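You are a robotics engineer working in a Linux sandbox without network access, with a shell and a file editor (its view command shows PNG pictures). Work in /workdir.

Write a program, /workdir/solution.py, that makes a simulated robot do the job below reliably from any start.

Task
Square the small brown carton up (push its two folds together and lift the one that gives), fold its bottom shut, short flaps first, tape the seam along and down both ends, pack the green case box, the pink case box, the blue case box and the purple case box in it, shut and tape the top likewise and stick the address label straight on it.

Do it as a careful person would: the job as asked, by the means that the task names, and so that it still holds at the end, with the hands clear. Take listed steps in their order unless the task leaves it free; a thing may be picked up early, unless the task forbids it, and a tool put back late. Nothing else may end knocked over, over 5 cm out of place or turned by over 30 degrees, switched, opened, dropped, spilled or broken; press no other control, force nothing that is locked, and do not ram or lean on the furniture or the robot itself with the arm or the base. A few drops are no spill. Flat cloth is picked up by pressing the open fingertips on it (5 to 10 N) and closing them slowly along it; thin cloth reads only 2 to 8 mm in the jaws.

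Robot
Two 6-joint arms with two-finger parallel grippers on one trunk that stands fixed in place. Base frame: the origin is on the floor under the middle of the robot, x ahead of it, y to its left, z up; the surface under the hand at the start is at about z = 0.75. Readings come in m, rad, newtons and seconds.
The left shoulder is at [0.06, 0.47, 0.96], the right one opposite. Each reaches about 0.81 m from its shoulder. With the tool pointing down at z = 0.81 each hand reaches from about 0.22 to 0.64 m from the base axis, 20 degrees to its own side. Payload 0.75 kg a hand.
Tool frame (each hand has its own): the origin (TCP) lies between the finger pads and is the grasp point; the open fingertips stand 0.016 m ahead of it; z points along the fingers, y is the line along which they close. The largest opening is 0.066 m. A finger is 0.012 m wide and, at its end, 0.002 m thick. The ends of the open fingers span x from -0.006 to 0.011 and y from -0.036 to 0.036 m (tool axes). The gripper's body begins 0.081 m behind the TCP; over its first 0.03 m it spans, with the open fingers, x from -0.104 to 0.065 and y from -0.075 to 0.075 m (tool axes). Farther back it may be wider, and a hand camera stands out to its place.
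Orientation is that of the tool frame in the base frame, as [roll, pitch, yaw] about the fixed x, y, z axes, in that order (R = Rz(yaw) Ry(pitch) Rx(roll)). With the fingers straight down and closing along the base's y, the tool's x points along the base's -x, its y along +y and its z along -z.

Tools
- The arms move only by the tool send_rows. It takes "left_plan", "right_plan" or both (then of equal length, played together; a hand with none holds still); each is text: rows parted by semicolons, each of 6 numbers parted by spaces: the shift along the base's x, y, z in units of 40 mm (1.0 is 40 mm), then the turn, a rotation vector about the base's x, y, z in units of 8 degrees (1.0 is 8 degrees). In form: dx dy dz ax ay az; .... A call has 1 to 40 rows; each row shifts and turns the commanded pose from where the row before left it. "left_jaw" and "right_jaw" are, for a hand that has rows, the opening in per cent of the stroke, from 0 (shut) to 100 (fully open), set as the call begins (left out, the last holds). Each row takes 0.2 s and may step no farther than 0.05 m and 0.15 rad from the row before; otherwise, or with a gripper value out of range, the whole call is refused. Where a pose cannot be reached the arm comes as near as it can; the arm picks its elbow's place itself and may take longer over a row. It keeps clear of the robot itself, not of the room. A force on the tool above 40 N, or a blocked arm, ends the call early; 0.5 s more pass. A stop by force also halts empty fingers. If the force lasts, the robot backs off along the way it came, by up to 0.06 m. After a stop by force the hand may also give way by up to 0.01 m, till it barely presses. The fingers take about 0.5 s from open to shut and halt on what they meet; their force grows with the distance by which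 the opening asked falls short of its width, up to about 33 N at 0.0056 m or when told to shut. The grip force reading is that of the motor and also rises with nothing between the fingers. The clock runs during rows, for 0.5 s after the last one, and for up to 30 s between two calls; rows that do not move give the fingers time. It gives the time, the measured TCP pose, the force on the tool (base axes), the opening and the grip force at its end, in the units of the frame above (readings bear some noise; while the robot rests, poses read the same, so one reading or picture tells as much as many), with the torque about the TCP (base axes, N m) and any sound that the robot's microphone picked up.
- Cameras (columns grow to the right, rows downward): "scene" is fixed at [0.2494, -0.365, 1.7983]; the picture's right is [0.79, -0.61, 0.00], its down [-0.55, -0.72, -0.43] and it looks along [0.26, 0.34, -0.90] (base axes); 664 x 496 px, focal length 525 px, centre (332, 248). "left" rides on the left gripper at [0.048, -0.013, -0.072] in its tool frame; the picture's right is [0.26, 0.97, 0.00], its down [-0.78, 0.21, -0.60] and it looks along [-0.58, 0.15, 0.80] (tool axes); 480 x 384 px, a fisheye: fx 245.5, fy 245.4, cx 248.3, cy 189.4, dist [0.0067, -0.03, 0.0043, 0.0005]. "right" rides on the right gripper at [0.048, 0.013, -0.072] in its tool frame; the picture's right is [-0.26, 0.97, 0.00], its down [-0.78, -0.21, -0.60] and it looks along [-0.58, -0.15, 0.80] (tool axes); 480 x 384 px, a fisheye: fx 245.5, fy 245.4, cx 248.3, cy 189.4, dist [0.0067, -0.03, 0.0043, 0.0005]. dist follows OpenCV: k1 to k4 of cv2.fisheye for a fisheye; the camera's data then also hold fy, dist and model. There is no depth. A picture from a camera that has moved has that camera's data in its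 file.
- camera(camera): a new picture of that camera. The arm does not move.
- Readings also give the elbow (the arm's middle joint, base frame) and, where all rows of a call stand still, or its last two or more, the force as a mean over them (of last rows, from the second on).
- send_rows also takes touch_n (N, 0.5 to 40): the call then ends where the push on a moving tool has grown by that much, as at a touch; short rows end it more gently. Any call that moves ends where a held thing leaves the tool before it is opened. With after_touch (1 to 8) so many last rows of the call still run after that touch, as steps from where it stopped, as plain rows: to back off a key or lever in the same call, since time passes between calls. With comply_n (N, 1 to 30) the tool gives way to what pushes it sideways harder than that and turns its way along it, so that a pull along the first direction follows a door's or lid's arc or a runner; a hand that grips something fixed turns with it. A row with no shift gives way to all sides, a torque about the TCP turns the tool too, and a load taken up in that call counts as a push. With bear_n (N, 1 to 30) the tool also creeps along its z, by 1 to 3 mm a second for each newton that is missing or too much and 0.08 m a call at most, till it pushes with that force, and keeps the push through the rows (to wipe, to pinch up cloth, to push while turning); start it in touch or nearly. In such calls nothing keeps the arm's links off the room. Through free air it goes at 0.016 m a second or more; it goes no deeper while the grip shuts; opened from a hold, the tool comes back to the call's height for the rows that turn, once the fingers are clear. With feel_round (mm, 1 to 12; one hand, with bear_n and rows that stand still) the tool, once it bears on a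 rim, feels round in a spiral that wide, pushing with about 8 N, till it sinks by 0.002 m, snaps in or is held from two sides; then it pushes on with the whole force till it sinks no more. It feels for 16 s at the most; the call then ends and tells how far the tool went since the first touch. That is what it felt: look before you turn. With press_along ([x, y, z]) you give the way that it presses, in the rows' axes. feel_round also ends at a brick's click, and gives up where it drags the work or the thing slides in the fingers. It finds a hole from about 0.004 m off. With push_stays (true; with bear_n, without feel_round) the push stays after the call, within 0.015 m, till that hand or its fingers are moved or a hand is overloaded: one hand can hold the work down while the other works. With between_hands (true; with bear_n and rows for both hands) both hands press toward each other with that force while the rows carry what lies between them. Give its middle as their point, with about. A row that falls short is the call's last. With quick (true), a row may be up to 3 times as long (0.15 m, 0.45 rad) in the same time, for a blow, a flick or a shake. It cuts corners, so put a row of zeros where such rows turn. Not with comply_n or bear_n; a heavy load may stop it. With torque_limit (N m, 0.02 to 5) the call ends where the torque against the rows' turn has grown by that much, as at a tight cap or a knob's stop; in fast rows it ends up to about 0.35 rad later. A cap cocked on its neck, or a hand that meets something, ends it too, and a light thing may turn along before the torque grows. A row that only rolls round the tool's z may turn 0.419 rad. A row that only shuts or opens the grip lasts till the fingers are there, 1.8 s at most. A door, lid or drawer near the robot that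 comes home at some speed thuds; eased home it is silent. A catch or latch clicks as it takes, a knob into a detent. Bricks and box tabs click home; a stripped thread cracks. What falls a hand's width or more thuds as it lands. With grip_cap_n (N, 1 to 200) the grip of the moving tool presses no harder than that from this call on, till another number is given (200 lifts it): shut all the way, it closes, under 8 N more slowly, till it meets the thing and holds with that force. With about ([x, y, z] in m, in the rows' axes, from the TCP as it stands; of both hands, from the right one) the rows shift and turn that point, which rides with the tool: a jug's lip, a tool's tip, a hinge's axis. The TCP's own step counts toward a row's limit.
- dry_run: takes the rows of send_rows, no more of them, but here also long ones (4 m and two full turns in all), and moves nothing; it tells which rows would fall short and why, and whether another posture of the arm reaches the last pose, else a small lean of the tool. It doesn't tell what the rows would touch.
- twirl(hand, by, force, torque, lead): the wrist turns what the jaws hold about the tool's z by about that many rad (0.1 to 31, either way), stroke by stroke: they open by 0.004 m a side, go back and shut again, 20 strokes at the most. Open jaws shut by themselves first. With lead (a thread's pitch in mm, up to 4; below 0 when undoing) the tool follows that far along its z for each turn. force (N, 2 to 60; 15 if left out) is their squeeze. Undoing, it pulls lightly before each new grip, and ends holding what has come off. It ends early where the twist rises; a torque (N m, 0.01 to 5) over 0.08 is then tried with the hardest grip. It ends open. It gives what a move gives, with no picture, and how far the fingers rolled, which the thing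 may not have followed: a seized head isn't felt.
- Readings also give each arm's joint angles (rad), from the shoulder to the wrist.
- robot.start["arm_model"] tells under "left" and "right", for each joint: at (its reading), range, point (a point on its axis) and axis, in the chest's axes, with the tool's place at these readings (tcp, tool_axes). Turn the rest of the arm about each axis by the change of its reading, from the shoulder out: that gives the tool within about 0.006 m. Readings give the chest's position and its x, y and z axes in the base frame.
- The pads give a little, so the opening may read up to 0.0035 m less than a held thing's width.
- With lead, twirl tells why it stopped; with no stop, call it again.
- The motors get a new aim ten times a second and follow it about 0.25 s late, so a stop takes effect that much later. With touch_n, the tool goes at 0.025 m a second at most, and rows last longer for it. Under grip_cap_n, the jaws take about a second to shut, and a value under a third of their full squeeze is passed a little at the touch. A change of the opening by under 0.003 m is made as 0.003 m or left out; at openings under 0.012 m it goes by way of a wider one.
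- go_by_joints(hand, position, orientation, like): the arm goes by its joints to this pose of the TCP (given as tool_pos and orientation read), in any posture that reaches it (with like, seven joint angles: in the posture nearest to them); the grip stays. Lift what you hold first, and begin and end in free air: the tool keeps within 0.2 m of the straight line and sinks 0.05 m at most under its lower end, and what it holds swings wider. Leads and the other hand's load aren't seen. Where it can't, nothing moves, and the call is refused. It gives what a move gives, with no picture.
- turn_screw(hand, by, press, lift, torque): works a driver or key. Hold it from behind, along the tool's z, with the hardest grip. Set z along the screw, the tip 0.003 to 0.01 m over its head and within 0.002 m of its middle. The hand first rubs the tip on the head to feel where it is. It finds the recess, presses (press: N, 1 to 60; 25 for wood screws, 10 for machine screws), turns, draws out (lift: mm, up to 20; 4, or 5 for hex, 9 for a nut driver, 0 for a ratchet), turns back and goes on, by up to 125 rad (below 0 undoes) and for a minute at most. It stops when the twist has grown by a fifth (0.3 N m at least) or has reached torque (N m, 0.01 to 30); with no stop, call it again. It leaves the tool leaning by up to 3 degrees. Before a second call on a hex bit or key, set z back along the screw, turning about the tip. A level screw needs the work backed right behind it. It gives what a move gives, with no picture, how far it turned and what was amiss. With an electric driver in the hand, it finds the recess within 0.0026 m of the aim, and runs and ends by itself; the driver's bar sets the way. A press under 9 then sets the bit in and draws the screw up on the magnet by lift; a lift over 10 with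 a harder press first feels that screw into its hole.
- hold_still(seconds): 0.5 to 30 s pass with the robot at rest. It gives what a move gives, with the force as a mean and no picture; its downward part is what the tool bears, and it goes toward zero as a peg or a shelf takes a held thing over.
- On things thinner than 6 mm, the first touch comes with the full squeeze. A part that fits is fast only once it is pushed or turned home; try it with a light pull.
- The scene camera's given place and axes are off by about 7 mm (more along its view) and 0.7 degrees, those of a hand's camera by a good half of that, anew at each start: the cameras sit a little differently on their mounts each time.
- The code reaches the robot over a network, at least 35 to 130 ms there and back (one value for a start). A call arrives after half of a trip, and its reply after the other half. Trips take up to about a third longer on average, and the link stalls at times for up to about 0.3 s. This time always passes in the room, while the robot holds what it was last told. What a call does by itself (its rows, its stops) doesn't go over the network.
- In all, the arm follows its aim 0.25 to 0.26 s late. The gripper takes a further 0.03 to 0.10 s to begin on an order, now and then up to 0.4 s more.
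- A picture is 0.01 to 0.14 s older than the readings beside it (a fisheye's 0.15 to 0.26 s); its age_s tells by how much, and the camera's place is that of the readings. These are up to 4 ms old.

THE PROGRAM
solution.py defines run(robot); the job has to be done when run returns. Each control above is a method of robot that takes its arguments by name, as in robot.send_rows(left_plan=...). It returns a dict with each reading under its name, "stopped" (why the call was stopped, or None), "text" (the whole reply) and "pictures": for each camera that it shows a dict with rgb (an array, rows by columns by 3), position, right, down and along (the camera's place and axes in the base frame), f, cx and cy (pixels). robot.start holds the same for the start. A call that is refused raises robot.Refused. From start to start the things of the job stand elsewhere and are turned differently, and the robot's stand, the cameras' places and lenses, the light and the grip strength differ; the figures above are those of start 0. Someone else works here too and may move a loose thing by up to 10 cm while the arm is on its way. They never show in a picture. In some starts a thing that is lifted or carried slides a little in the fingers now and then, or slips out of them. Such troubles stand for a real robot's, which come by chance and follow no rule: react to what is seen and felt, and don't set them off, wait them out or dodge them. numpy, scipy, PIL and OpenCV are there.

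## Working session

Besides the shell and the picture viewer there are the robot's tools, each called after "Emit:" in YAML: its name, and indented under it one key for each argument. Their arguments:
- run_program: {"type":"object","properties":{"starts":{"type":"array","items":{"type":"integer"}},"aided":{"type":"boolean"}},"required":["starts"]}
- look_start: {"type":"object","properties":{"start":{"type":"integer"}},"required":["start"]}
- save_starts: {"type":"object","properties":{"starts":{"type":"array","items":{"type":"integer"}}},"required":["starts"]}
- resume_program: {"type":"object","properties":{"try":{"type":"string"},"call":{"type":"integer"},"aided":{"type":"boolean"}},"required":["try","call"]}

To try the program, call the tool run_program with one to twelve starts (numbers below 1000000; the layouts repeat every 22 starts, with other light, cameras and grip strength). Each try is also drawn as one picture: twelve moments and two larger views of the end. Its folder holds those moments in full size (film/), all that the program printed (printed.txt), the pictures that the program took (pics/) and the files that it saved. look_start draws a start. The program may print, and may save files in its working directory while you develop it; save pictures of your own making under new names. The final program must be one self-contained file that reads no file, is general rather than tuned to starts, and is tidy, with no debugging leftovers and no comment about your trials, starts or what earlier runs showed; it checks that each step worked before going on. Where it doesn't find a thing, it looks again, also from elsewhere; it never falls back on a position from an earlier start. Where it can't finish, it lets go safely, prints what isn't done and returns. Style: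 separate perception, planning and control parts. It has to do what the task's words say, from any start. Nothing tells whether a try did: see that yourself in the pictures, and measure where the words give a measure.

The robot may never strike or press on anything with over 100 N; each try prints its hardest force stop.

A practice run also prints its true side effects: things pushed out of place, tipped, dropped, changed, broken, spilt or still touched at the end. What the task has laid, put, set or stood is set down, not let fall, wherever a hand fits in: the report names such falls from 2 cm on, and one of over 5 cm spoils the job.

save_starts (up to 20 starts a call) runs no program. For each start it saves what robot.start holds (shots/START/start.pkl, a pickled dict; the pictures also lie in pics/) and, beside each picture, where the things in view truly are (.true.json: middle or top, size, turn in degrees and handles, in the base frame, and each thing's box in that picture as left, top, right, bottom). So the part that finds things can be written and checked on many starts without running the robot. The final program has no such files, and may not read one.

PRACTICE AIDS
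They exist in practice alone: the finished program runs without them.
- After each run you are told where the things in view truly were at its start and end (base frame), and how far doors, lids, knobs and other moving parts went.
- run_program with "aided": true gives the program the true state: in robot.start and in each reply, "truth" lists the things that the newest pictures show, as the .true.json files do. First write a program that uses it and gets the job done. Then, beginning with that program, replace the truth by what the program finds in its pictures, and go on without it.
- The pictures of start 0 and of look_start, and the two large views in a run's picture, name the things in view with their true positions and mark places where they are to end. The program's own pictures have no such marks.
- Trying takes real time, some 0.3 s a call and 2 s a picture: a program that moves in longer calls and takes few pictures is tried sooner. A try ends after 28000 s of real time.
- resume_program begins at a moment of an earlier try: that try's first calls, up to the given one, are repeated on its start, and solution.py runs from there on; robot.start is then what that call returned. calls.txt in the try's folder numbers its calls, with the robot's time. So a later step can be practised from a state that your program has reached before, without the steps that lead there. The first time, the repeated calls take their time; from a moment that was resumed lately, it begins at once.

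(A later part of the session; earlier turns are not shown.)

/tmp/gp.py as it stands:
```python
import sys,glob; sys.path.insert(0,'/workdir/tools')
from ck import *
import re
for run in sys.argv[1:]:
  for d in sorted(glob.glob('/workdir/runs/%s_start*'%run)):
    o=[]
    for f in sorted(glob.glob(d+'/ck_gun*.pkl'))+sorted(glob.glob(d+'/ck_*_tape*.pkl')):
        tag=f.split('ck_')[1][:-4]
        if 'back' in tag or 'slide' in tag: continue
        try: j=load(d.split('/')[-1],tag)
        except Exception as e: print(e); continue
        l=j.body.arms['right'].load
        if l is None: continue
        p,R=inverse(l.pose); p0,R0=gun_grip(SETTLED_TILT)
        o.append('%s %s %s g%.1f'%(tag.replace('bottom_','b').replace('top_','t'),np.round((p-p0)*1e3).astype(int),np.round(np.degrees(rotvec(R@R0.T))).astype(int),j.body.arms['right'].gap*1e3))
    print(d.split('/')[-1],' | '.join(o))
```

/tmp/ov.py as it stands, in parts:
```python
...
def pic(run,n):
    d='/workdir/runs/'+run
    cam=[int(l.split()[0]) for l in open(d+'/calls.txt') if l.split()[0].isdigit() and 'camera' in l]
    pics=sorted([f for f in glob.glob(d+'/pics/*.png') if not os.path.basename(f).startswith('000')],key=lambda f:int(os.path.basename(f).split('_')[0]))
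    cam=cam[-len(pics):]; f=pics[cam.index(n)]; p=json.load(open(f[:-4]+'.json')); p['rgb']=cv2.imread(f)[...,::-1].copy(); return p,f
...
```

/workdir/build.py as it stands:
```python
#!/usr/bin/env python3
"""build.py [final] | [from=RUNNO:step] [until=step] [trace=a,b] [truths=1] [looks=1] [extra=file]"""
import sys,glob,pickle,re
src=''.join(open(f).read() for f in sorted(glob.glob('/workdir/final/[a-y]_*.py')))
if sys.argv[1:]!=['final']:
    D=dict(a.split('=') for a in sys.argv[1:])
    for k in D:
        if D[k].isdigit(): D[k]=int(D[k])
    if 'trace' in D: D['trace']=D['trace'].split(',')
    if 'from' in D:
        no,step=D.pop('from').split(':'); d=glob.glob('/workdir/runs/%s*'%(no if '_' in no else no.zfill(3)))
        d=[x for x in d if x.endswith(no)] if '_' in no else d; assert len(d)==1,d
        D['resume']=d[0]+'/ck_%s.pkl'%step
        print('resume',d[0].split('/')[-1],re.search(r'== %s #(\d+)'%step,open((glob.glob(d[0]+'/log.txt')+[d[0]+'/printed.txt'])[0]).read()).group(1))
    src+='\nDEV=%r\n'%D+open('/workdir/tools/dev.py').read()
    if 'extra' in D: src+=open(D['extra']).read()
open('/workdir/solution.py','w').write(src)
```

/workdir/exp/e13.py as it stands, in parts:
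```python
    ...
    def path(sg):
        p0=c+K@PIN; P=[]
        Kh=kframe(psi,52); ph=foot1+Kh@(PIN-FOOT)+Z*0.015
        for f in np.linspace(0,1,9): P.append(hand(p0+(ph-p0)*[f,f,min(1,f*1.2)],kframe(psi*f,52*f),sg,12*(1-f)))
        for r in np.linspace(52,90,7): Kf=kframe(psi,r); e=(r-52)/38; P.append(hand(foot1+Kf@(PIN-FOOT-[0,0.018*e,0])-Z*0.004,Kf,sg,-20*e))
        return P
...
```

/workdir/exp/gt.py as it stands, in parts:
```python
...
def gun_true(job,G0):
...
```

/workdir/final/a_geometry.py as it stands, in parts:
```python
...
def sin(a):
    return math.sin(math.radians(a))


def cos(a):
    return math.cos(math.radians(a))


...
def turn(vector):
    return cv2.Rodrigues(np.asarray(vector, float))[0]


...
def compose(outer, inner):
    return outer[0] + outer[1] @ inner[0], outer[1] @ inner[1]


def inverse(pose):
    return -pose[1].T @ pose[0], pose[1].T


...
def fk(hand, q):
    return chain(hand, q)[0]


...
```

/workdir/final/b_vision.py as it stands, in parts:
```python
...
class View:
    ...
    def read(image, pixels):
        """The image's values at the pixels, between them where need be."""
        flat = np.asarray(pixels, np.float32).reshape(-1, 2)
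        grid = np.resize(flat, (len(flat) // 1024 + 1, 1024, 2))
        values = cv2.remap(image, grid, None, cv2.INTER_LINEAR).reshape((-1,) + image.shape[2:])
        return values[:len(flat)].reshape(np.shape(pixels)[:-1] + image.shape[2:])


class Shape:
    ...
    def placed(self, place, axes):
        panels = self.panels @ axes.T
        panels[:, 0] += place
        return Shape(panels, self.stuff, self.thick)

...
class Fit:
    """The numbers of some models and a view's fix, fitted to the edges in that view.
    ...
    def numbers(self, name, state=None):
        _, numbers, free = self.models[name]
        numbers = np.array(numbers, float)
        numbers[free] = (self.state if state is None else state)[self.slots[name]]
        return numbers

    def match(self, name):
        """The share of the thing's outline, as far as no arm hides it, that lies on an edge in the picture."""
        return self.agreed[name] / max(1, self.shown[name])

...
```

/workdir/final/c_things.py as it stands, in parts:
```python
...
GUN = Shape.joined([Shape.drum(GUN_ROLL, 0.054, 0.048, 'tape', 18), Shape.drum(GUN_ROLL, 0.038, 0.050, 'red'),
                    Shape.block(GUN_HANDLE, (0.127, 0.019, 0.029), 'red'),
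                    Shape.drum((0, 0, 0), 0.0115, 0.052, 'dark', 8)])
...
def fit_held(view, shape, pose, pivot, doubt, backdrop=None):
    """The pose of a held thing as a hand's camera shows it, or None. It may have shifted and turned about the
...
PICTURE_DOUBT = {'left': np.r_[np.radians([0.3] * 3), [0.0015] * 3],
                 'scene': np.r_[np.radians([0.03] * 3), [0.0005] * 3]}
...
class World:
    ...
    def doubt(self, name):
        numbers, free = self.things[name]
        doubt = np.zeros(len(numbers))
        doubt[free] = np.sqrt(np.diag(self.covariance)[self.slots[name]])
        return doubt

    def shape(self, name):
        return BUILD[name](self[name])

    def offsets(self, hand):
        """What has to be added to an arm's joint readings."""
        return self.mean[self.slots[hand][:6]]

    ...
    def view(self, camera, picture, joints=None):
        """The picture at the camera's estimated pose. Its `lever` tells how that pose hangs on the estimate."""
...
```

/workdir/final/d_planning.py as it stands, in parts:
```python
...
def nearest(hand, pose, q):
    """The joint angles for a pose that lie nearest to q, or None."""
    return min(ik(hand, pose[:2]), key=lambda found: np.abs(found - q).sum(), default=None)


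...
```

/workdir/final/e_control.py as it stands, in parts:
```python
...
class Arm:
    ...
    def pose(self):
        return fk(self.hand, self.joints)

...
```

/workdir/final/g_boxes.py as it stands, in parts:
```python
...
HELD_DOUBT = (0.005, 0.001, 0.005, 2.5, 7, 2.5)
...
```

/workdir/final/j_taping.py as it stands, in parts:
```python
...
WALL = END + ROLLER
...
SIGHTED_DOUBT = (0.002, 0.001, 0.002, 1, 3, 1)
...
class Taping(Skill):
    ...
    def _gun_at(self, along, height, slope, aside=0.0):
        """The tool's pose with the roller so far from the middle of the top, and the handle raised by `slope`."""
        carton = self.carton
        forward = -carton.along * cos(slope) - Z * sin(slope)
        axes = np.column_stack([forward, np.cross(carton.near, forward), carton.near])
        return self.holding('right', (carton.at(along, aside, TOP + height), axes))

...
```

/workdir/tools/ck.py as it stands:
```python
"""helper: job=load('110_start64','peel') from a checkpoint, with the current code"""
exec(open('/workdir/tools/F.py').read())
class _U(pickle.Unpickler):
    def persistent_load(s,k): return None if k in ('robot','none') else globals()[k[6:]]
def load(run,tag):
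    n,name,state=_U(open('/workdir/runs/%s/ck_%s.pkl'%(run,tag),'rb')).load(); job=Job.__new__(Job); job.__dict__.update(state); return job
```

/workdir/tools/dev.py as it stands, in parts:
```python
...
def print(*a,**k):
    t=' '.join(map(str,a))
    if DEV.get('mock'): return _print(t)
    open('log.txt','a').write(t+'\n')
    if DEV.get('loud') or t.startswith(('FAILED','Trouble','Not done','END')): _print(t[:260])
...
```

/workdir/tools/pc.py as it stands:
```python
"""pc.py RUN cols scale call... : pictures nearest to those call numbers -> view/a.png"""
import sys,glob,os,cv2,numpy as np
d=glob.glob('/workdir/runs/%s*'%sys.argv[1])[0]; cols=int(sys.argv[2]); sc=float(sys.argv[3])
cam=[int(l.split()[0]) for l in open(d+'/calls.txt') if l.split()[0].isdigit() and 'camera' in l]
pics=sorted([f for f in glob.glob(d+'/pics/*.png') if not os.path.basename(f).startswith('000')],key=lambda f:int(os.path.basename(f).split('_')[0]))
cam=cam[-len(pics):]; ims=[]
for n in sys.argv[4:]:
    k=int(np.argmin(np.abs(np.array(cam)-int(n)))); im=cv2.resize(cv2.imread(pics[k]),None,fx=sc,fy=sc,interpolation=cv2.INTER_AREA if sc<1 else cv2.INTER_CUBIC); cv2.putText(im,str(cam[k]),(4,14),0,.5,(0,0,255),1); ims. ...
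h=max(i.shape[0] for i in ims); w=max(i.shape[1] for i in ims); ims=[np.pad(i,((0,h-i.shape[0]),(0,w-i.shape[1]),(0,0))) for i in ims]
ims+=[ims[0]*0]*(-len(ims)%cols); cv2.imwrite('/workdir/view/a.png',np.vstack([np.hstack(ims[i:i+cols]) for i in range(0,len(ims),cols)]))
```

```bash
cd /workdir && grep -E "heard|== " runs/120_start67/log.txt | tail -16; sed -n '/^105[0-9] /p;/^106[0-9] /p;/^107[0-9] /p' runs/120_start67/calls.txt | tr '\n' ';'; cat exp/gt.py > exp/gp.py; cat >> exp/gp.py <<'E'

def dev_setup(job):
    T=job.taping; c=T.carton; slope=15; f=-c.along*cos(slope)-Z*sin(slope)
    print('END',gun_true(job,np.column_stack([f,np.cross(c.near,f),c.near])), job.body.robot.start['right_contact_force']); job.next_step=lambda:None; job.leave=lambda:None
E
./build.py from=120_start67:gun2 extra=exp/gp.py
```

```text
  #1040 heard rip
  #1041 heard rip
  #1042 heard rip
  #1051 heard rip
  #1052 heard rip
  #1053 heard rip, rip
  #1054 heard rip
  #1067 heard rip
  #1071 heard snap, rip
  #1073 heard snap
== top_tape #1078 t1954
== gun_back2 #1094 t1994
== top_inspect #1104 t2013
== peel #1127 t2048
== label #1151 t2096
== label_inspect #1153 t2096
1050 1913.8 s send_rows;1051 1915.3 s send_rows;1052 1917.5 s send_rows;1053 1919.8 s send_rows;1054 1921.6 s send_rows;1055 1923.4 s send_rows;1056 1925.0 s send_rows;1057 1926.6 s send_rows;1058 1928.1 s send_rows;1059 1929.1 s send_rows;1060 1929.2 s camera;1061 1930.4 s send_rows;1062 1930.4 s camera;1063 1931.9 s send_rows;1064 1932.9 s send_rows;1065 1933.8 s send_rows;1066 1934.8 s send_rows;1067 1935.6 s send_rows;1068 1936.4 s send_rows;1069 1937.2 s send_rows;1070 1938.0 s send_rows;1071 1939.3 s send_rows;1072 1941.3 s send_rows;1073 1943.9 s send_rows;1074 1946.9 s send_rows;1075 1948.8 s send_rows;1076 1950.2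 s go_by_joints;1077 1954.5 s send_rows;1078 1954.6 s camera;1079 1963.3 s send_rows;resume 120_start67 1017
```

Emit:
resume_program:
  try: "120_start67"
  call: 1070
  aided: true

```text
start 67: the program ran to its end; ended at 1939 s after 1 calls; force stops 0; side effects: order carton front top is still touched; order gun is still touched; picture: runs/123_start67/film.png
truly, at the start (base frame, m): green case box middle [0.346, 0.102, 0.769], turned -41.0 degrees; small brown carton inside top [0.435, -0.085, 0.838], turned -90.0 degrees; pink case box middle [0.376, 0.24, 0.769], turned 170.0 degrees; blue case box middle [0.487, 0.139, 0.769], turned 90.0 degrees; purple case box middle [0.692, -0.273, 0.769], turned -83.0 degrees; address label middle [0.625, 0.16, 0.825], turned -90.0 degrees; small brown carton left bottom flap middle [0.39, -0.05, 0.759], turned to 0.0 degrees (shut 90.0, open 0.0); small brown carton front bottom flap middle [0.386, -0.085, 0.752], turned to 0.0 degrees (shut 90.0, open 0.0); small brown carton back bottom flap middle [0.386, -0.255, 0.762], turned to 0.0 degrees (shut 90.0, open 0.0); small brown carton left wall middle [0.48, -0.05, 0.759], turned to 2.0 degrees (shut 90.0, open 0.0); small brown carton back wall middle [0.48, -0.255, 0.762], turned to 178.0 degrees (shut 90.0, open 0.0); label feeder middle [0.651, 0.16, 0.787], turned -90.0 degrees; small brown carton left top flap middle [0.57, -0.05, 0.759], turned to 0.0 degrees (shut 90.0, open 0.0)
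truly, at the end (base frame, m): small brown carton middle [0.476, -0.082, 0.802], turned -34.0 degrees; address label middle [0.625, 0.16, 0.825], turned -90.0 degrees; small brown carton front top flap middle [0.452, -0.118, 0.853], turned to 90.3 degrees (shut 90.0, open 0.0); red tape gun middle [0.222, -0.012, 0.894], turned -30.0 degrees; small brown carton left top flap middle [0.366, -0.11, 0.849], turned to 90.0 degrees (shut 90.0, open 0.0); small brown carton right top flap middle [0.494, -0.201, 0.849], turned to 90.0 degrees (shut 90.0, open 0.0); small brown carton back top flap middle [0.408, -0.193, 0.853], turned to 90.2 degrees (shut 90.0, open 0.0); small brown carton front bottom flap middle [0.452, -0.118, 0.752], turned to 90.0 degrees (shut 90.0, open 0.0); small brown carton left bottom flap middle [0.366, -0.11, 0.755], turned to 89.7 degrees (shut 90.0, open 0.0); small brown carton left wall middle [0.329, -0.087, 0.802], turned to 87.8 degrees (shut 90.0, open 0.0); small brown carton right wall middle [0.53, -0.224, 0.802], turned to 87.8 degrees (shut 90.0, open 0.0); small brown carton back wall middle [0.383, -0.229, 0.802], turned to 92.2 degrees (shut 90.0, open 0.0); label feeder middle [0.651, 0.16, 0.787], turned -90.0 degrees; leaflet middle [0.869, -0.22, 0.883], turned -90.0 degrees
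truly, parts that move: small brown carton left bottom flap turns from 90 (shut) to 0 (open) degrees: 0 at the start, 0 to 89.7 on the way, 89.7 at the end; small brown carton front bottom flap turns from 90 (shut) to 0 (open) degrees: 0 at the start, 0 to 90 on the way, 90 at the end; small brown carton back bottom flap turns from 90 (shut) to 0 (open) degrees: 0 at the start, 0 to 0 on the way, 0 at the end; small brown carton left wall turns from 90 (shut) to 0 (open) degrees: 2 at the start, 2 to 87.8 on the way, 87.8 at the end; small brown carton back wall turns from 90 (shut) to 0 (open) degrees: 178 at the start, 92.2 to 178 on the way, 92.2 at the end; small brown carton left top flap turns from 90 (shut) to 0 (open) degrees: 0 at the start, 0 to 90 on the way, 90 at the end; small brown carton right wall turns from 90 (shut) to 0 (open) degrees: 87.8 at the start, 87.8 to 87.8 on the way, 87.8 at the end; small brown carton right top flap turns from 90 (shut) to 0 (open) degrees: 90 at the start, 90 to 90 on the way, 90 at the end
END a135 n-15 h-55 al19 roll-2 |C 430 -156 y56 fl 90 90 ? ? [-6.7, 13.5, -8.0]
Not done: shutting and taping the top, putting the tape gun back, sticking the label on straight
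END #1018 t1939 skew None
```

Emit:
resume_program:
  try: "120_start67"
  call: 1064
  aided: true

```text
start 67: the program ran to its end; ended at 1934 s after 1 calls; force stops 0; side effects: order carton front top is still touched; order gun is still touched; picture: runs/124_start67/film.png
truly, at the start (base frame, m): green case box middle [0.346, 0.102, 0.769], turned -41.0 degrees; small brown carton inside top [0.435, -0.085, 0.838], turned -90.0 degrees; pink case box middle [0.376, 0.24, 0.769], turned 170.0 degrees; blue case box middle [0.487, 0.139, 0.769], turned 90.0 degrees; purple case box middle [0.692, -0.273, 0.769], turned -83.0 degrees; address label middle [0.625, 0.16, 0.825], turned -90.0 degrees; small brown carton left bottom flap middle [0.39, -0.05, 0.759], turned to 0.0 degrees (shut 90.0, open 0.0); small brown carton front bottom flap middle [0.386, -0.085, 0.752], turned to 0.0 degrees (shut 90.0, open 0.0); small brown carton back bottom flap middle [0.386, -0.255, 0.762], turned to 0.0 degrees (shut 90.0, open 0.0); small brown carton left wall middle [0.48, -0.05, 0.759], turned to 2.0 degrees (shut 90.0, open 0.0); small brown carton back wall middle [0.48, -0.255, 0.762], turned to 178.0 degrees (shut 90.0, open 0.0); label feeder middle [0.651, 0.16, 0.787], turned -90.0 degrees; small brown carton left top flap middle [0.57, -0.05, 0.759], turned to 0.0 degrees (shut 90.0, open 0.0)
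truly, at the end (base frame, m): small brown carton middle [0.476, -0.082, 0.802], turned -34.0 degrees; address label middle [0.625, 0.16, 0.825], turned -90.0 degrees; small brown carton front top flap middle [0.452, -0.118, 0.853], turned to 90.3 degrees (shut 90.0, open 0.0); red tape gun middle [0.2, 0.001, 0.908], turned -30.0 degrees; small brown carton left top flap middle [0.366, -0.11, 0.849], turned to 90.0 degrees (shut 90.0, open 0.0); small brown carton right top flap middle [0.494, -0.201, 0.849], turned to 90.0 degrees (shut 90.0, open 0.0); small brown carton back top flap middle [0.408, -0.193, 0.853], turned to 90.3 degrees (shut 90.0, open 0.0); small brown carton front bottom flap middle [0.452, -0.118, 0.752], turned to 90.0 degrees (shut 90.0, open 0.0); small brown carton left bottom flap middle [0.366, -0.11, 0.755], turned to 89.7 degrees (shut 90.0, open 0.0); small brown carton left wall middle [0.329, -0.087, 0.802], turned to 87.8 degrees (shut 90.0, open 0.0); small brown carton right wall middle [0.53, -0.224, 0.802], turned to 87.8 degrees (shut 90.0, open 0.0); small brown carton back wall middle [0.383, -0.229, 0.802], turned to 92.2 degrees (shut 90.0, open 0.0); label feeder middle [0.651, 0.16, 0.787], turned -90.0 degrees; leaflet middle [0.869, -0.22, 0.883], turned -90.0 degrees
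truly, parts that move: small brown carton left bottom flap turns from 90 (shut) to 0 (open) degrees: 0 at the start, 0 to 89.7 on the way, 89.7 at the end; small brown carton front bottom flap turns from 90 (shut) to 0 (open) degrees: 0 at the start, 0 to 90 on the way, 90 at the end; small brown carton back bottom flap turns from 90 (shut) to 0 (open) degrees: 0 at the start, 0 to 0 on the way, 0 at the end; small brown carton left wall turns from 90 (shut) to 0 (open) degrees: 2 at the start, 2 to 87.8 on the way, 87.8 at the end; small brown carton back wall turns from 90 (shut) to 0 (open) degrees: 178 at the start, 92.2 to 178 on the way, 92.2 at the end; small brown carton left top flap turns from 90 (shut) to 0 (open) degrees: 0 at the start, 0 to 90 on the way, 90 at the end; small brown carton right wall turns from 90 (shut) to 0 (open) degrees: 87.8 at the start, 87.8 to 87.8 on the way, 87.8 at the end; small brown carton right top flap turns from 90 (shut) to 0 (open) degrees: 90 at the start, 90 to 90 on the way, 90 at the end
END a149 n-11 h-26 al12 roll-1 |C 430 -156 y56 fl 90 90 ? ? [-3.3, 10.9, -11.3]
Not done: shutting and taping the top, putting the tape gun back, sticking the label on straight
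END #1018 t1934 skew None
```

```bash
cd /workdir && python3 tools/pc.py 120_start67 2 1.3 1060 1062; grep -n "held" runs/120_start67/log.txt
```

```text
40:   held label ('scene',) True [ 0.  1. -0.] [ 0.4 -0.1 -0.9]
```

View /workdir/view/a.png

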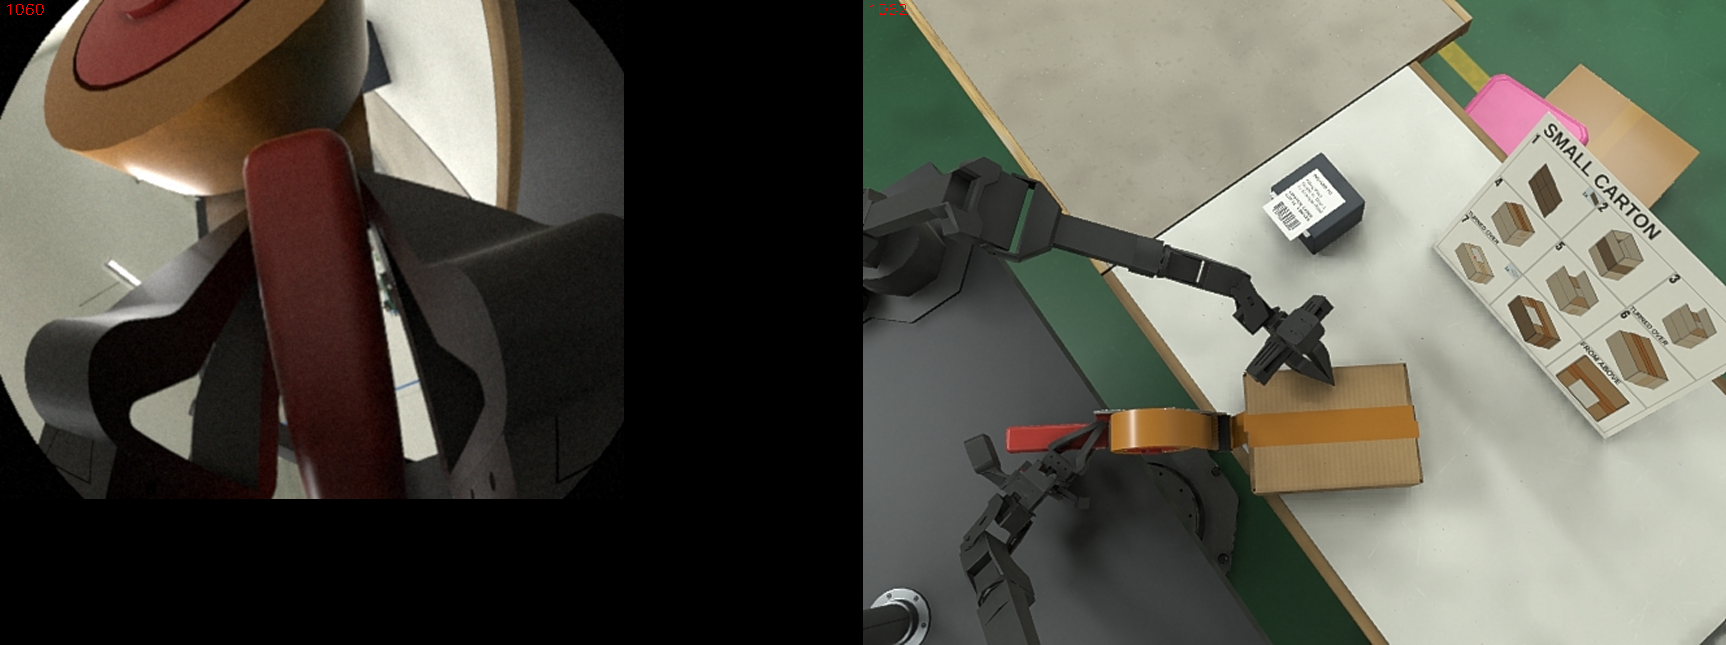

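```bash
cd /workdir && cat > /tmp/aim.py <<'E'
exec(open('/tmp/ov.py').read().split('ims=[]')[0])
def reading(p,hand,near):
    u,_,vt=np.linalg.svd(np.column_stack([p['right'],p['down'],p['along']])); cam=(np.array(p['position']),u@vt)
    return nearest(hand,compose(cam,inverse(REL)),near)
def fits(view,shape,pose,pivot,doubt,backdrop,swings,reaches=(12,8,5,3,3)):
    def moved(numbers):
        axes = turn(np.radians(numbers[3:]))
        return pose[0] + pose[1] @ (pivot + numbers[:3] - axes @ pivot), pose[1] @ axes
    models = {'held': (lambda numbers: shape.placed(*moved(numbers)), np.zeros(6), np.arange(6)),'backdrop':(lambda _: backdrop, [], np.arange(0))}
    covariance = np.diag(np.r_[PICTURE_DOUBT[view.camera] * 1.5, doubt] ** 2)
    F=[Fit(view, models, np.zeros(12), covariance, reaches, np.r_[np.zeros(9), Y * s * doubt[4]]) for s in swings]
    return [(f.agreed['held'],f.match('held'),moved(f.numbers('held')),f) for f in F]
def cases(runs):
  global REL
  for run in runs:
    for d in sorted(glob.glob('/workdir/runs/%s*'%run)):
      r=d.split('/')[-1]
      if not os.path.exists(d+'/log.txt'): continue
      L=re.findall(r'== (\S+) #(\d+)',open(d+'/log.txt').read())
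      cam=[int(l.split()[0]) for l in open(d+'/calls.txt') if l.split()[0].isdigit() and 'camera' in l]
      pics=sorted([f for f in glob.glob(d+'/pics/*.png') if not os.path.basename(f).startswith('000')],key=lambda f:int(os.path.basename(f).split('_')[0])); cam=cam[-len(pics):]
      for (t0,n0),(tag,n) in zip(L,L[1:]):
        if not re.fullmatch(r'(top|bottom)_tape\d*',tag) or not re.fullmatch(r'gun\d*',t0): continue
        g=load(r,t0); j=load(r,tag); arm=g.body.arms['right']
        p,_=pic(r,int(n0)-1); u,_,vt=np.linalg.svd(np.column_stack([p['right'],p['down'],p['along']])); REL=compose(inverse(fk('right',arm.reading)),(np.array(p['position']),u@vt))
        K=[(k,f.split('_')[-1][:-4]) for k,f in zip(cam,pics) if int(n0)<k<=int(n)]
        pairs=[(a,b,cb) for (a,ca),(b,cb) in zip(K,K[1:]) if ca=='right' and b==a+2]
        yield r,tag,g,j,pairs
if __name__=='__main__':
  for r,tag,g,j,pairs in cases(sys.argv[1:]):
    P=[p for p in pairs if p[2]=='scene'][:1]
    for a,b,_ in P:
        T=g.taping; c=j.taping.carton; w=j.world; pose=g.body.arms['right'].load.pose
        q=reading(pic(r,a)[0],'right',nearest('right',T._gun_at(WALL+.022,-.014,10),np.zeros(6))); tool=fk('right',q+w.offsets('right'))
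        N=lambda P:(P[0]-c.middle)@c.near*1e3
        vr=w.view('right',pic(r,a)[0],q); vs=w.view('scene',pic(r,b)[0])
        p0=compose(tool,pose); p1=fit_held(vr,GUN,p0,inverse(pose)[0],HELD_DOUBT); o='%s %-12s prior %3.0f right %s |'%(r[4:],tag,N(p0),'%3.0f'%N(p1) if p1 else '  -'); p1=p1 or p0
        piv=inverse(compose(inverse(tool),p1))[0]
        o+=' '.join('%2d/%.2f:%3.0f'%(A,M,N(P)) for A,M,P,_ in fits(vs,GUN,p1,piv,SIGHTED_DOUBT,c.shape,(0,-1,1)))+' | '
        o+=' '.join('%2d/%.2f:%3.0f'%(A,M,N(P)) for A,M,P,_ in fits(vs,GUN,p0,inverse(pose)[0],HELD_DOUBT,c.shape,(0,-.5,.5,-1,1)))
        print(o)
E
python3 /tmp/aim.py 120 112 110
```

```text
start67 top_tape     prior -12 right   1 |114/0.70:  0 115/0.72:  0 115/0.73:  0 | 121/0.80:  1 120/0.78:  1 120/0.78:  1 119/0.77:  1 120/0.79:  1
start66 bottom_tape  prior  -4 right  -0 |122/0.75:  7 127/0.79:  7 133/0.81:  7 | 129/0.79:  6 129/0.79:  6 132/0.81:  6 116/0.79:  7 128/0.79:  6
start66 top_tape     prior  -3 right  -3 |135/0.73:  2 129/0.69:  2 132/0.72:  2 | 164/0.66:  2 118/0.66:  2 127/0.66:  2 118/0.68:  2 147/0.64:  2
start67 bottom_tape  prior  -9 right  -4 |128/0.79:  4 126/0.78:  5 130/0.79:  5 | 124/0.75:  4 125/0.76:  4 125/0.74:  4 122/0.76:  4 130/0.77:  4
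start67 top_tape     prior  -8 right  -2 |117/0.69: -1 116/0.68: -1 115/0.68: -0 | 109/0.74: -1 103/0.77: -1 106/0.74: -1 103/0.77: -1 101/0.74: -1
start67 top_tape2    prior -11 right   1 |116/0.77: -1 114/0.76: -1 116/0.77: -1 | 112/0.75: -1 110/0.74: -1 109/0.73: -1 107/0.72: -1 108/0.73: -1
start68 bottom_tape  prior   1 right  -7 |82/0.62:  5 82/0.61:  5 82/0.60:  5 | 94/0.71:  6 95/0.71:  6 97/0.71:  6 96/0.72:  6 96/0.71:  6
start68 bottom_tape2 prior  -2 right  -7 |90/0.62:  4 92/0.59:  3 86/0.59:  3 | 104/0.71:  4 104/0.72:  4 102/0.70:  4 101/0.69:  4 104/0.70:  4
start68 top_tape     prior  -2 right -11 |108/0.67:  1 105/0.66:  1 110/0.67:  1 | 123/0.75:  2 126/0.76:  2 123/0.75:  2 121/0.74:  2 123/0.75:  2
start68 top_tape2    prior  -0 right  -8 |92/0.63:  1 93/0.63:  1 91/0.62:  1 | 107/0.73:  2 106/0.74:  2 108/0.74:  2 110/0.74:  2 109/0.75:  2
start68 top_tape3    prior   6 right  -1 |103/0.68: 10 100/0.66: 10 99/0.66: 10 | 113/0.76: 10 113/0.74: 10 112/0.75: 10 113/0.76: 10 113/0.75: 10
start70 bottom_tape  prior  -6 right  -7 |51/0.50: -2 53/0.51: -2 53/0.51: -2 | 72/0.59:  8 69/0.53: 10 54/0.55: -0 70/0.53: 10 57/0.55: -0
start70 top_tape     prior  -3 right  -7 |65/0.62: -1 64/0.63: -1 64/0.61: -1 | 68/0.64: -0 65/0.63: -0 64/0.62: -1 66/0.63: -0 64/0.61: -1
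start71 bottom_tape  prior  -2 right  -0 |91/0.73:  1 96/0.73:  1 98/0.74:  0 | 86/0.71:  1 104/0.77:  2 99/0.77:  2 103/0.76:  2 104/0.79:  2
start71 top_tape     prior  -2 right  -6 |105/0.73: -6 102/0.73: -6 103/0.73: -6 | 99/0.72: -6 108/0.74: -5 115/0.75: -4 114/0.77: -5 112/0.76: -5
start74 bottom_tape  prior  -2 right   3 |96/0.67:  6 90/0.65:  6 97/0.68:  6 | 93/0.69:  5 77/0.61:  3 82/0.65:  4 83/0.63:  5 82/0.65:  4
start74 top_tape     prior  -4 right  -2 |102/0.66: -3 104/0.67: -3 105/0.68: -3 | 81/0.61: -5 98/0.69: -3 83/0.61: -5 80/0.63: -5 85/0.58: -5
start76 bottom_tape  prior  -4 right  -7 |84/0.74:  2 81/0.73:  2 78/0.72:  2 | 85/0.69:  3 86/0.69:  3 83/0.66:  3 84/0.67:  3 84/0.67:  3
start76 top_tape     prior  -1 right -15 |86/0.77: -7 95/0.81: -7 92/0.79: -7 | 89/0.79: -6 89/0.78: -6 89/0.78: -6 94/0.79: -6 86/0.77: -6
start76 top_tape2    prior   1 right  -9 |96/0.75: -9 93/0.73: -9 97/0.76: -9 | 91/0.68: -9 90/0.66: -9 92/0.69: -9 90/0.64: -9 90/0.69: -9
start86 bottom_tape  prior  -4 right  -8 |50/0.50: -1 53/0.50: -2 52/0.50: -2 | 54/0.55: -2 54/0.55: -2 53/0.55: -2 53/0.56: -2 50/0.53: -2
start86 top_tape     prior   4 right  -6 |53/0.58: -7 53/0.58: -7 53/0.58: -7 | 51/0.57: -8 40/0.41:  5 55/0.60: -8 50/0.49:  6 52/0.57: -8
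start86 top_tape2    prior   1 right  -8 |50/0.51: -6 50/0.52: -6 51/0.54: -6 | 66/0.57: -6 56/0.56: -6 49/0.51: -6 56/0.49:  3 48/0.52: -6
start47 bottom_tape  prior  -2 right  -4 |77/0.74:  4 76/0.73:  4 75/0.73:  4 | 84/0.72:  4 79/0.71:  4 84/0.75:  4 82/0.75:  4 81/0.72:  4
start47 top_tape     prior  -1 right  -9 |68/0.69: -4 70/0.69: -4 72/0.69: -4 | 80/0.73: -5 81/0.79: -5 77/0.78: -6 72/0.72: -5 77/0.77: -6
start59 bottom_tape  prior   1 right   4 |100/0.66: 10 94/0.64: 10 94/0.66: 10 | 93/0.63: 10 99/0.64: 10 91/0.65: 10 99/0.64: 10 93/0.63: 10
start59 top_tape     prior   9 right  -9 |96/0.66: -4 95/0.64: -4 97/0.66: -4 | 99/0.64: -5 97/0.61: -5 102/0.65: -5 97/0.61: -5 91/0.60: -5
start60 bottom_tape  prior  -2 right  -6 |80/0.71:  4 83/0.72:  4 85/0.73:  4 | 86/0.75:  4 85/0.75:  4 82/0.76:  4 81/0.75:  4 88/0.76:  4
start60 top_tape     prior  17 right   5 |70/0.74:  3 68/0.72:  3 69/0.73:  3 | 61/0.66: 21 59/0.64: 21 73/0.75:  3 62/0.66: 21 74/0.76:  3
start61 bottom_tape  prior -23 right  -8 |75/0.63:  0 76/0.64:  0 77/0.65:  0 | 85/0.72:  0 88/0.73:  0 85/0.67: -0 84/0.71:  0 84/0.71: -0
start61 top_tape     prior -40 right  -9 |95/0.73: -5 98/0.75: -5 96/0.72: -5 | 126/0.89: -5 124/0.87: -5 122/0.88: -5 123/0.88: -5 123/0.88: -5
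start62 bottom_tape  prior  -5 right  -9 |85/0.67:  1 91/0.68:  1 84/0.67:  1 | 90/0.71:  1 87/0.71:  1 87/0.70:  1 88/0.72:  1 87/0.72:  1
start62 top_tape     prior  -3 right  -5 |73/0.58: -5 73/0.58: -5 73/0.58: -5 | 73/0.57: -6 72/0.57: -6 72/0.57: -6 73/0.57: -6 70/0.55: -6
start63 bottom_tape  prior  -2 right   0 |73/0.54:  3 72/0.54:  3 74/0.56:  3 | 85/0.75:  5 84/0.74:  5 86/0.77:  5 84/0.74:  5 94/0.80:  6
start63 top_tape     prior  -1 right  -1 |64/0.56:  1 64/0.56:  2 65/0.57:  1 | 98/0.83:  2 88/0.81:  2 84/0.79:  2 85/0.79:  2 96/0.82:  2
start64 bottom_tape  prior   2 right   4 |99/0.77:  7 99/0.78:  7 95/0.76:  7 | 96/0.77:  7 103/0.80:  7 93/0.76:  7 89/0.74:  7 97/0.76:  7
start64 top_tape     prior   1 right  -1 |103/0.80:  4 104/0.80:  4 107/0.82:  4 | 100/0.83:  3 102/0.81:  4 100/0.83:  3 94/0.78:  4 104/0.85:  4
start65 bottom_tape  prior   3 right  -4 |80/0.67:  2 81/0.68:  2 81/0.68:  2 | 82/0.67:  1 84/0.68:  1 82/0.67:  1 81/0.68:  1 83/0.67:  1
start65 top_tape     prior  -4 right -15 |83/0.66:-10 84/0.67:-10 83/0.66:-10 | 85/0.64:-11 84/0.65:-10 80/0.63:-10 83/0.65:-10 85/0.65:-11
```

```bash
cd /workdir; wc -l final/*.py; cat final/j_taping.py
```

```text
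   164 final/a_geometry.py
   366 final/b_vision.py
   412 final/c_things.py
   209 final/d_planning.py
   272 final/e_control.py
   135 final/f_looking.py
   396 final/g_boxes.py
   257 final/h_erecting.py
   128 final/i_folding.py
   260 final/j_taping.py
   166 final/k_label.py
   133 final/y_job.py
  2898 total
# ======================================================================================
# The steps: taping
# ======================================================================================

GUN_WEIGHT = 3.5
SETTLED_TILT = 52
ROLLER = 0.0115
WALL = END + ROLLER
DEPTH = 0.044
LEAST_DEPTHS = (0.052, 0.052, 0.032)
LOW_ROLLER = 0.837
NOD = 0.0027
MOST_REGRIPS = 3
SIGHTED_DOUBT = (0.002, 0.001, 0.002, 1, 3, 1)


def gun_grip(tilt):
    """The tool's pose in the gun's frame: deep and from behind, so that the handle's tail bears on the hand."""
    axes = frame([sin(tilt), 0, -cos(tilt)], -Y)
    return np.array([-0.19, GUN_HANDLE[1], 0]) + axes[:, 2] * 0.0106, axes


class Taping(Skill):
    """Works the tape gun with the right hand."""

    def __init__(self, body, scout):
        super().__init__(body, scout)
        self.gun_place = self.gripped_at = None
        self.line = self.steer = 0.0
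        self.loose, self.regrips = False, 0
        self.taped, self.sealed, self.rejected = set(), set(), collections.Counter()

    def _gun_at(self, along, height, slope, aside=0.0):
        """The tool's pose with the roller so far from the middle of the top, and the handle raised by `slope`."""
        carton = self.carton
        forward = -carton.along * cos(slope) - Z * sin(slope)
        axes = np.column_stack([forward, np.cross(carton.near, forward), carton.near])
        return self.holding('right', (carton.at(along, aside, TOP + height), axes))

    def _ready(self):
        return self._gun_at(-END - 0.07, 0.03, 68)

    def _at_gun(self, tilt, skew):
        """The tool's poses over the lying gun's handle and on it."""
        place, axes = compose(rigid_pose(self.world['gun']), gun_grip(tilt))
        return [(place + Z * height, rz(skew) @ axes) for height in (0.055, 0.025, 0)]

    def _lies_at(self, place, within, turned):
        return norm(self.world['gun'][:2] - place[:2]) < within and abs(wrap(self.world['gun'][3] - place[3])) < turned

    @staticmethod
    def _raised(q):
        """The arm swung up from the shoulder: near the gun's place the wrist is too straight for a plain lift."""
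        return q - np.radians([0, 19, 0, 0, 0, 0])

    def take_gun(self):
        """Takes the gun up. Unless it has been dropped there, the place where it lies is the one to go back to."""
        body, arm = self.body, self.arms['right']
        skews = (0, -3, 3, -6, 6) + (-12, 12) * ('gun' in self.world.fallen)
        options = [(abs(tilt - 41) / 10 + abs(skew) / 6, tilt, skew) for tilt in (33, 37, 41, 43) for skew in skews]
        before = self.world['gun']
        grip = body.approach('right', self._at_gun, options, 0.05, -0.005, without=['gun'])
        if not self.still_there('gun', before, 'right', 'scene'):
            return
        above, near, on = self._at_gun(*grip)
        body.move(0.03, right=near)
        body.settle('right', within=0.002, tries=2)
        if not (self.still_there('gun', self.world['gun'], 'right', 'scene', leave=('right', above))
                and self.reach_in('right', on, above)):
            return
        body.move(jaws={'right': 0}, grip=200, rest=1.0)
        if not 0.016 < arm.gap < 0.027:
            raise Trouble('the tape gun was not gripped')
        if 'gun' not in self.world.fallen:
            self.gun_place, self.gripped_at = self.world['gun'], arm.goal
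        arm.load = Load('gun', inverse(gun_grip(SETTLED_TILT)), GUN, GUN_BALLS, GUN_WEIGHT,
                        self._raised(self.gripped_at))
        self.world.forget('gun')
        self.scout.lying.discard('gun')
        body.move(0.04, right=self._raised(arm.goal), rest=2)
        self._check_gun()

    def _check_gun(self):
        """Tells whether the hand's camera shows how the gun lies. If it has slid, it has to be taken anew."""
        arm, seen = self.arms['right'], self.check_load('right')
        if self.regrips < MOST_REGRIPS and filled(self.scout.view, GUN.placed(*compose(arm.pose, arm.load.pose))) < 0.88:
            self.loose, self.regrips = True, self.regrips + 1
            raise Trouble('the tape gun has slid in the fingers')
        return seen

    def _hold_flaps(self):
        """The left fingertips press both long flaps shut near the left end."""
        body = self.body

        def make(height, pitch, force=0):
            return (*with_tip(self.carton.at(0.088, 0, TOP + height), pointing(-self.carton.along, pitch)), -Z * force)

        body.approach('left', lambda: [make(0.075, 38), make(0, 26)], [(0,)], WIDE, without=['carton'])
        self.confirm()
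        body.move(left=make(0.055, 38))
        body.settle('left')
        body.move(0.03, left=[make(0.035, 36, 3), make(0.015, 32, 8), make(0.004, 26, 20)])
        self.world.expect('carton', self.carton.but(upper=90).numbers, FOLDED_DOUBT)
        self.scout.sees('carton', carton_doubt(place=0.004, yaw=2, long=3), 'scene')

    def _hold_side(self):
        """The left fingertips press the carton down at its far side, clear of the gun."""
        def make(yaw, pitch, height=0.03, force=0):
            carton = self.carton
            axes = pointing(rz(yaw) @ carton.near, pitch)
            return [(*with_tip(carton.at(-0.01, -0.058, TOP + height), axes), -Z * force)]

        options = [(abs(yaw) / 30 + abs(pitch - 30) / 20, yaw, pitch)
                   for yaw in (0, 15, 30, 45) for pitch in (25, 32, 40)]
        chosen = self.body.approach('left', make, options, 0)
        self.body.move(left=make(*chosen, 0.012))
        self.body.settle('left')
        self.body.move(0.03, left=make(*chosen, 0.004, 18))

    def _lift_left(self):
        arm = self.arms['left']
        self.body.move(0.04, left=[(*arm.wanted, np.zeros(3)), shifted(arm.wanted, Z * 0.055)])

    def _aim(self, camera):
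        """Takes up where the gun is: the right camera shows how it lies in the fingers, and the other one
        where that puts the roller against the carton."""
        seen = self._check_gun()
        if not self.check_load('right', camera, SIGHTED_DOUBT if seen else HELD_DOUBT, self.carton.shape) and not seen:
            raise Trouble('the tape gun is not to be seen in the hand')

    def _roll(self, *steps, speed=0.025):
        """Each step: the roller's place along and over the top, the handle's slope, and the push inward and down.
        The gun nods in the fingers under the push. After each step the roller is steered back to its line.
        Gives the sounds: tape rips as it pays out and snaps as it parts."""
        carton, arm = self.carton, self.arms['right']
        self.body.listen()
        for a, height, slope, inward, down in steps:
            push, across = carton.along * inward - Z * down, carton.along * sin(slope) - Z * cos(slope)
            pose = shifted(self._gun_at(a, height, slope, self.line + self.steer), across * NOD * (push @ across))
            self.body.move(speed, 20, right=(*pose, push))
            off = (compose(arm.pose, arm.load.pose)[0] - carton.middle) @ carton.near - self.line
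            self.steer = np.clip(self.steer - 0.6 * off, -0.015, 0.015)
        return self.body.listen()

    def _up_first_wall(self):
        """Starts the strip halfway down the right end wall; where it does not take, tries again a little aside."""
        body = self.body
        for self.line in (0, 0.007, -0.007):
            body.travel('right', nearest('right', self._ready(), np.zeros(6)))
            self._aim('left')
            body.move(right=[self._gun_at(-WALL - 0.04, -DEPTH, 80),
                             self._gun_at(-WALL - 0.012, -DEPTH, 84, self.line)])
            body.settle('right')
            self.steer = 0.0
            self._roll((-WALL, -DEPTH, 84, 2.5, 0), (-WALL, -DEPTH, 84, 5, 0))
            if 'rip' in self._roll((-WALL, -0.03, 83, 5, 0), (-WALL, -0.015, 80, 5, 0), (-WALL, -0.003, 77, 4.5, 0)):
                return
            self._roll((-WALL - 0.015, -0.005, 77, 0, 0), (-WALL - 0.05, 0.02, 70, 0, 0))
        raise Trouble('the tape does not take')

    def _along_seam(self):
        """Tells whether the tape ran all the way. Once it holds the flaps, the left hand moves out of its way."""
        heard = [self._roll((-WALL, 0.005, 74, 4, 0), (-WALL + 0.004, 0.02, 68, 2.5, 0), (-END + 0.008, 0.02, 64, 1, 0),
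                            (-END + 0.012, ROLLER, 62, 1, 7), (-0.085, ROLLER, 60, 1, 7), (-0.055, ROLLER, 58, 1, 7),
                            speed=0.04)]
        self._lift_left()
        self.body.move(left=shifted(self.arms['left'].wanted, -self.carton.near * 0.14 + self.carton.along * 0.02))
        self._hold_side()
        heard += [self._roll((a, ROLLER, slope, 1, 7), speed=0.05)
                  for a, slope in ((-0.02, 54), (0.03, 46), (0.08, 36), (0.112, 26))]
        return all('rip' in sounds and 'snap' not in sounds for sounds in heard)

    def _down_second_wall(self):
        """Swings wide of the edge, where the roller would catch between the flaps, and rolls down the wall. Where the
        tape is not heard to run all the way down, aims anew and presses harder. Tells whether it ran at all."""
        def down(height, gap, push):
            """The handle rises as far as it must to keep the hand over the robot's base."""
            too_low = max(0, LOW_ROLLER - self.carton.middle[2] - TOP - height)
            return WALL + gap, height, 10 + 220 * too_low, -push, push / 5

        self._roll((WALL - 0.005, ROLLER, 20, 0, 5), (WALL + 0.012, 0.012, 15, 0, 1), (WALL + 0.022, 0, 12, 0, 0))
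        heard = ''
        for line, push in ((0, 8), (0.003, 9), (-0.003, 10)):
            heard += self._roll(down(-0.014, 0.022, 0))
            self._aim('scene')
            self.line, self.steer = line, 0.0
            heard += self._roll(down(-0.020, 0.016, 0))
            self.body.settle('right', within=0.002, tries=2)
            upper = self._roll(down(-0.020, 0.008, 0), down(-0.020, 0, 3), down(-0.020, 0, push), down(-0.030, 0, push))
            lower = self._roll(down(-0.040, 0, push), down(-0.050, 0, push))
            if 'rip' not in lower:
                lower += self._roll(down(-0.057, 0, push))
            lower += self._roll(down(-0.050, 0.012, 0))
            heard += upper + lower
            if 'rip' in lower or upper.count('rip') > 1:
                return True
            if 'snap' in heard:
                return False
        return 'rip' in heard

    def tape(self, end):
        """Rolls the tape up the right end wall, along the seam and down the left end wall, and pulls it off."""
        self.scout.park('right')
        self._hold_flaps()
        self._up_first_wall()
        whole = [self._along_seam(), self._down_second_wall()]
        self._roll((WALL + 0.06, -0.02, 25, 0, 0), (WALL + 0.115, 0.04, 36, 0, 0), speed=0.05)
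        self._lift_left()
        self.scout.park('left')
        if all(whole):
            self.taped.add(end)

    def put_gun(self):
        """Lays the gun down where it was taken from."""
        body, arm = self.body, self.arms['right']
        self.scout.park('right')
        self.check_load('right')
        fingers = inverse(arm.load.pose)[0]
        down = shifted(fk('right', self.gripped_at),
                       rigid_pose(self.gun_place)[1] @ (fingers - gun_grip(SETTLED_TILT)[0]))
        body.move(0.04, right=nearest('right', shifted(down, Z * 0.022), self.gripped_at))
        body.settle('right', within=0.003, tries=1)
        for height in (0.015, 0.008, 0.001):
            if arm.lag[2] < 0.005:
                body.move(0.03, right=shifted(down, Z * height))
        down = shifted(arm.wanted, Z * max(0, arm.lag[2] - 0.003))
        arm.load, self.loose = None, False
        self.scout.lying.add('gun')
        self.world.expect('gun', self.gun_place, LYING_DOUBT)
        body.move(0.02, right=down, rest=0.4)
        body.move(jaws={'right': 0.05}, rest=0.8)
        body.move(right=shifted(down, Z * 0.025))
        body.move(right=(arm.goal + self._raised(arm.goal)) / 2)
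        self.scout.park('right')
        self.scout.locate('gun', 2 * LYING_DOUBT)
        (self.world.fallen.discard if self._lies_at(self.gun_place, 0.03, 18) else self.world.fallen.add)('gun')

    def _measure(self, hand):
        """Looks at that hand's end of the carton, from one side after another. Gives how far the tape reaches down
        there and how much of the seam it is seen to cover."""
        face = END_FLAP[hand]
        for roll, swing in itertools.product((0, 30, -30), (30, 15, 45)):
            spot = self.carton.hinges[face]
            if self.scout.look_from(hand, *spot[:2], 0.25, heading(self.carton.out[face]) - swing, 36, roll, spot[2]):
                depth = tape_on(self.scout.view, self.carton, face)
                if depth is not None:
                    return depth, tape_on(self.scout.view, self.carton, 'top') or 0
        raise Trouble('the tape is not to be seen')

    def inspect(self, end):
        """Looks the strip over; where it falls short, another is laid. After two such, shorter ends will do."""
        self.scout.locate('carton', self.doubt)
        from_above = tape_on(self.scout.view, self.carton, 'top') or 0
        depths, shares = zip(*[self._measure(hand) for hand in HANDS])
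        self.scout.park(*HANDS)
        if min(depths) >= LEAST_DEPTHS[min(self.rejected[end], 2)] and max(from_above, *shares) > 0.9:
            self.sealed.add(end)
        else:
            self.taped.discard(end)
            self.rejected[end] += 1
```

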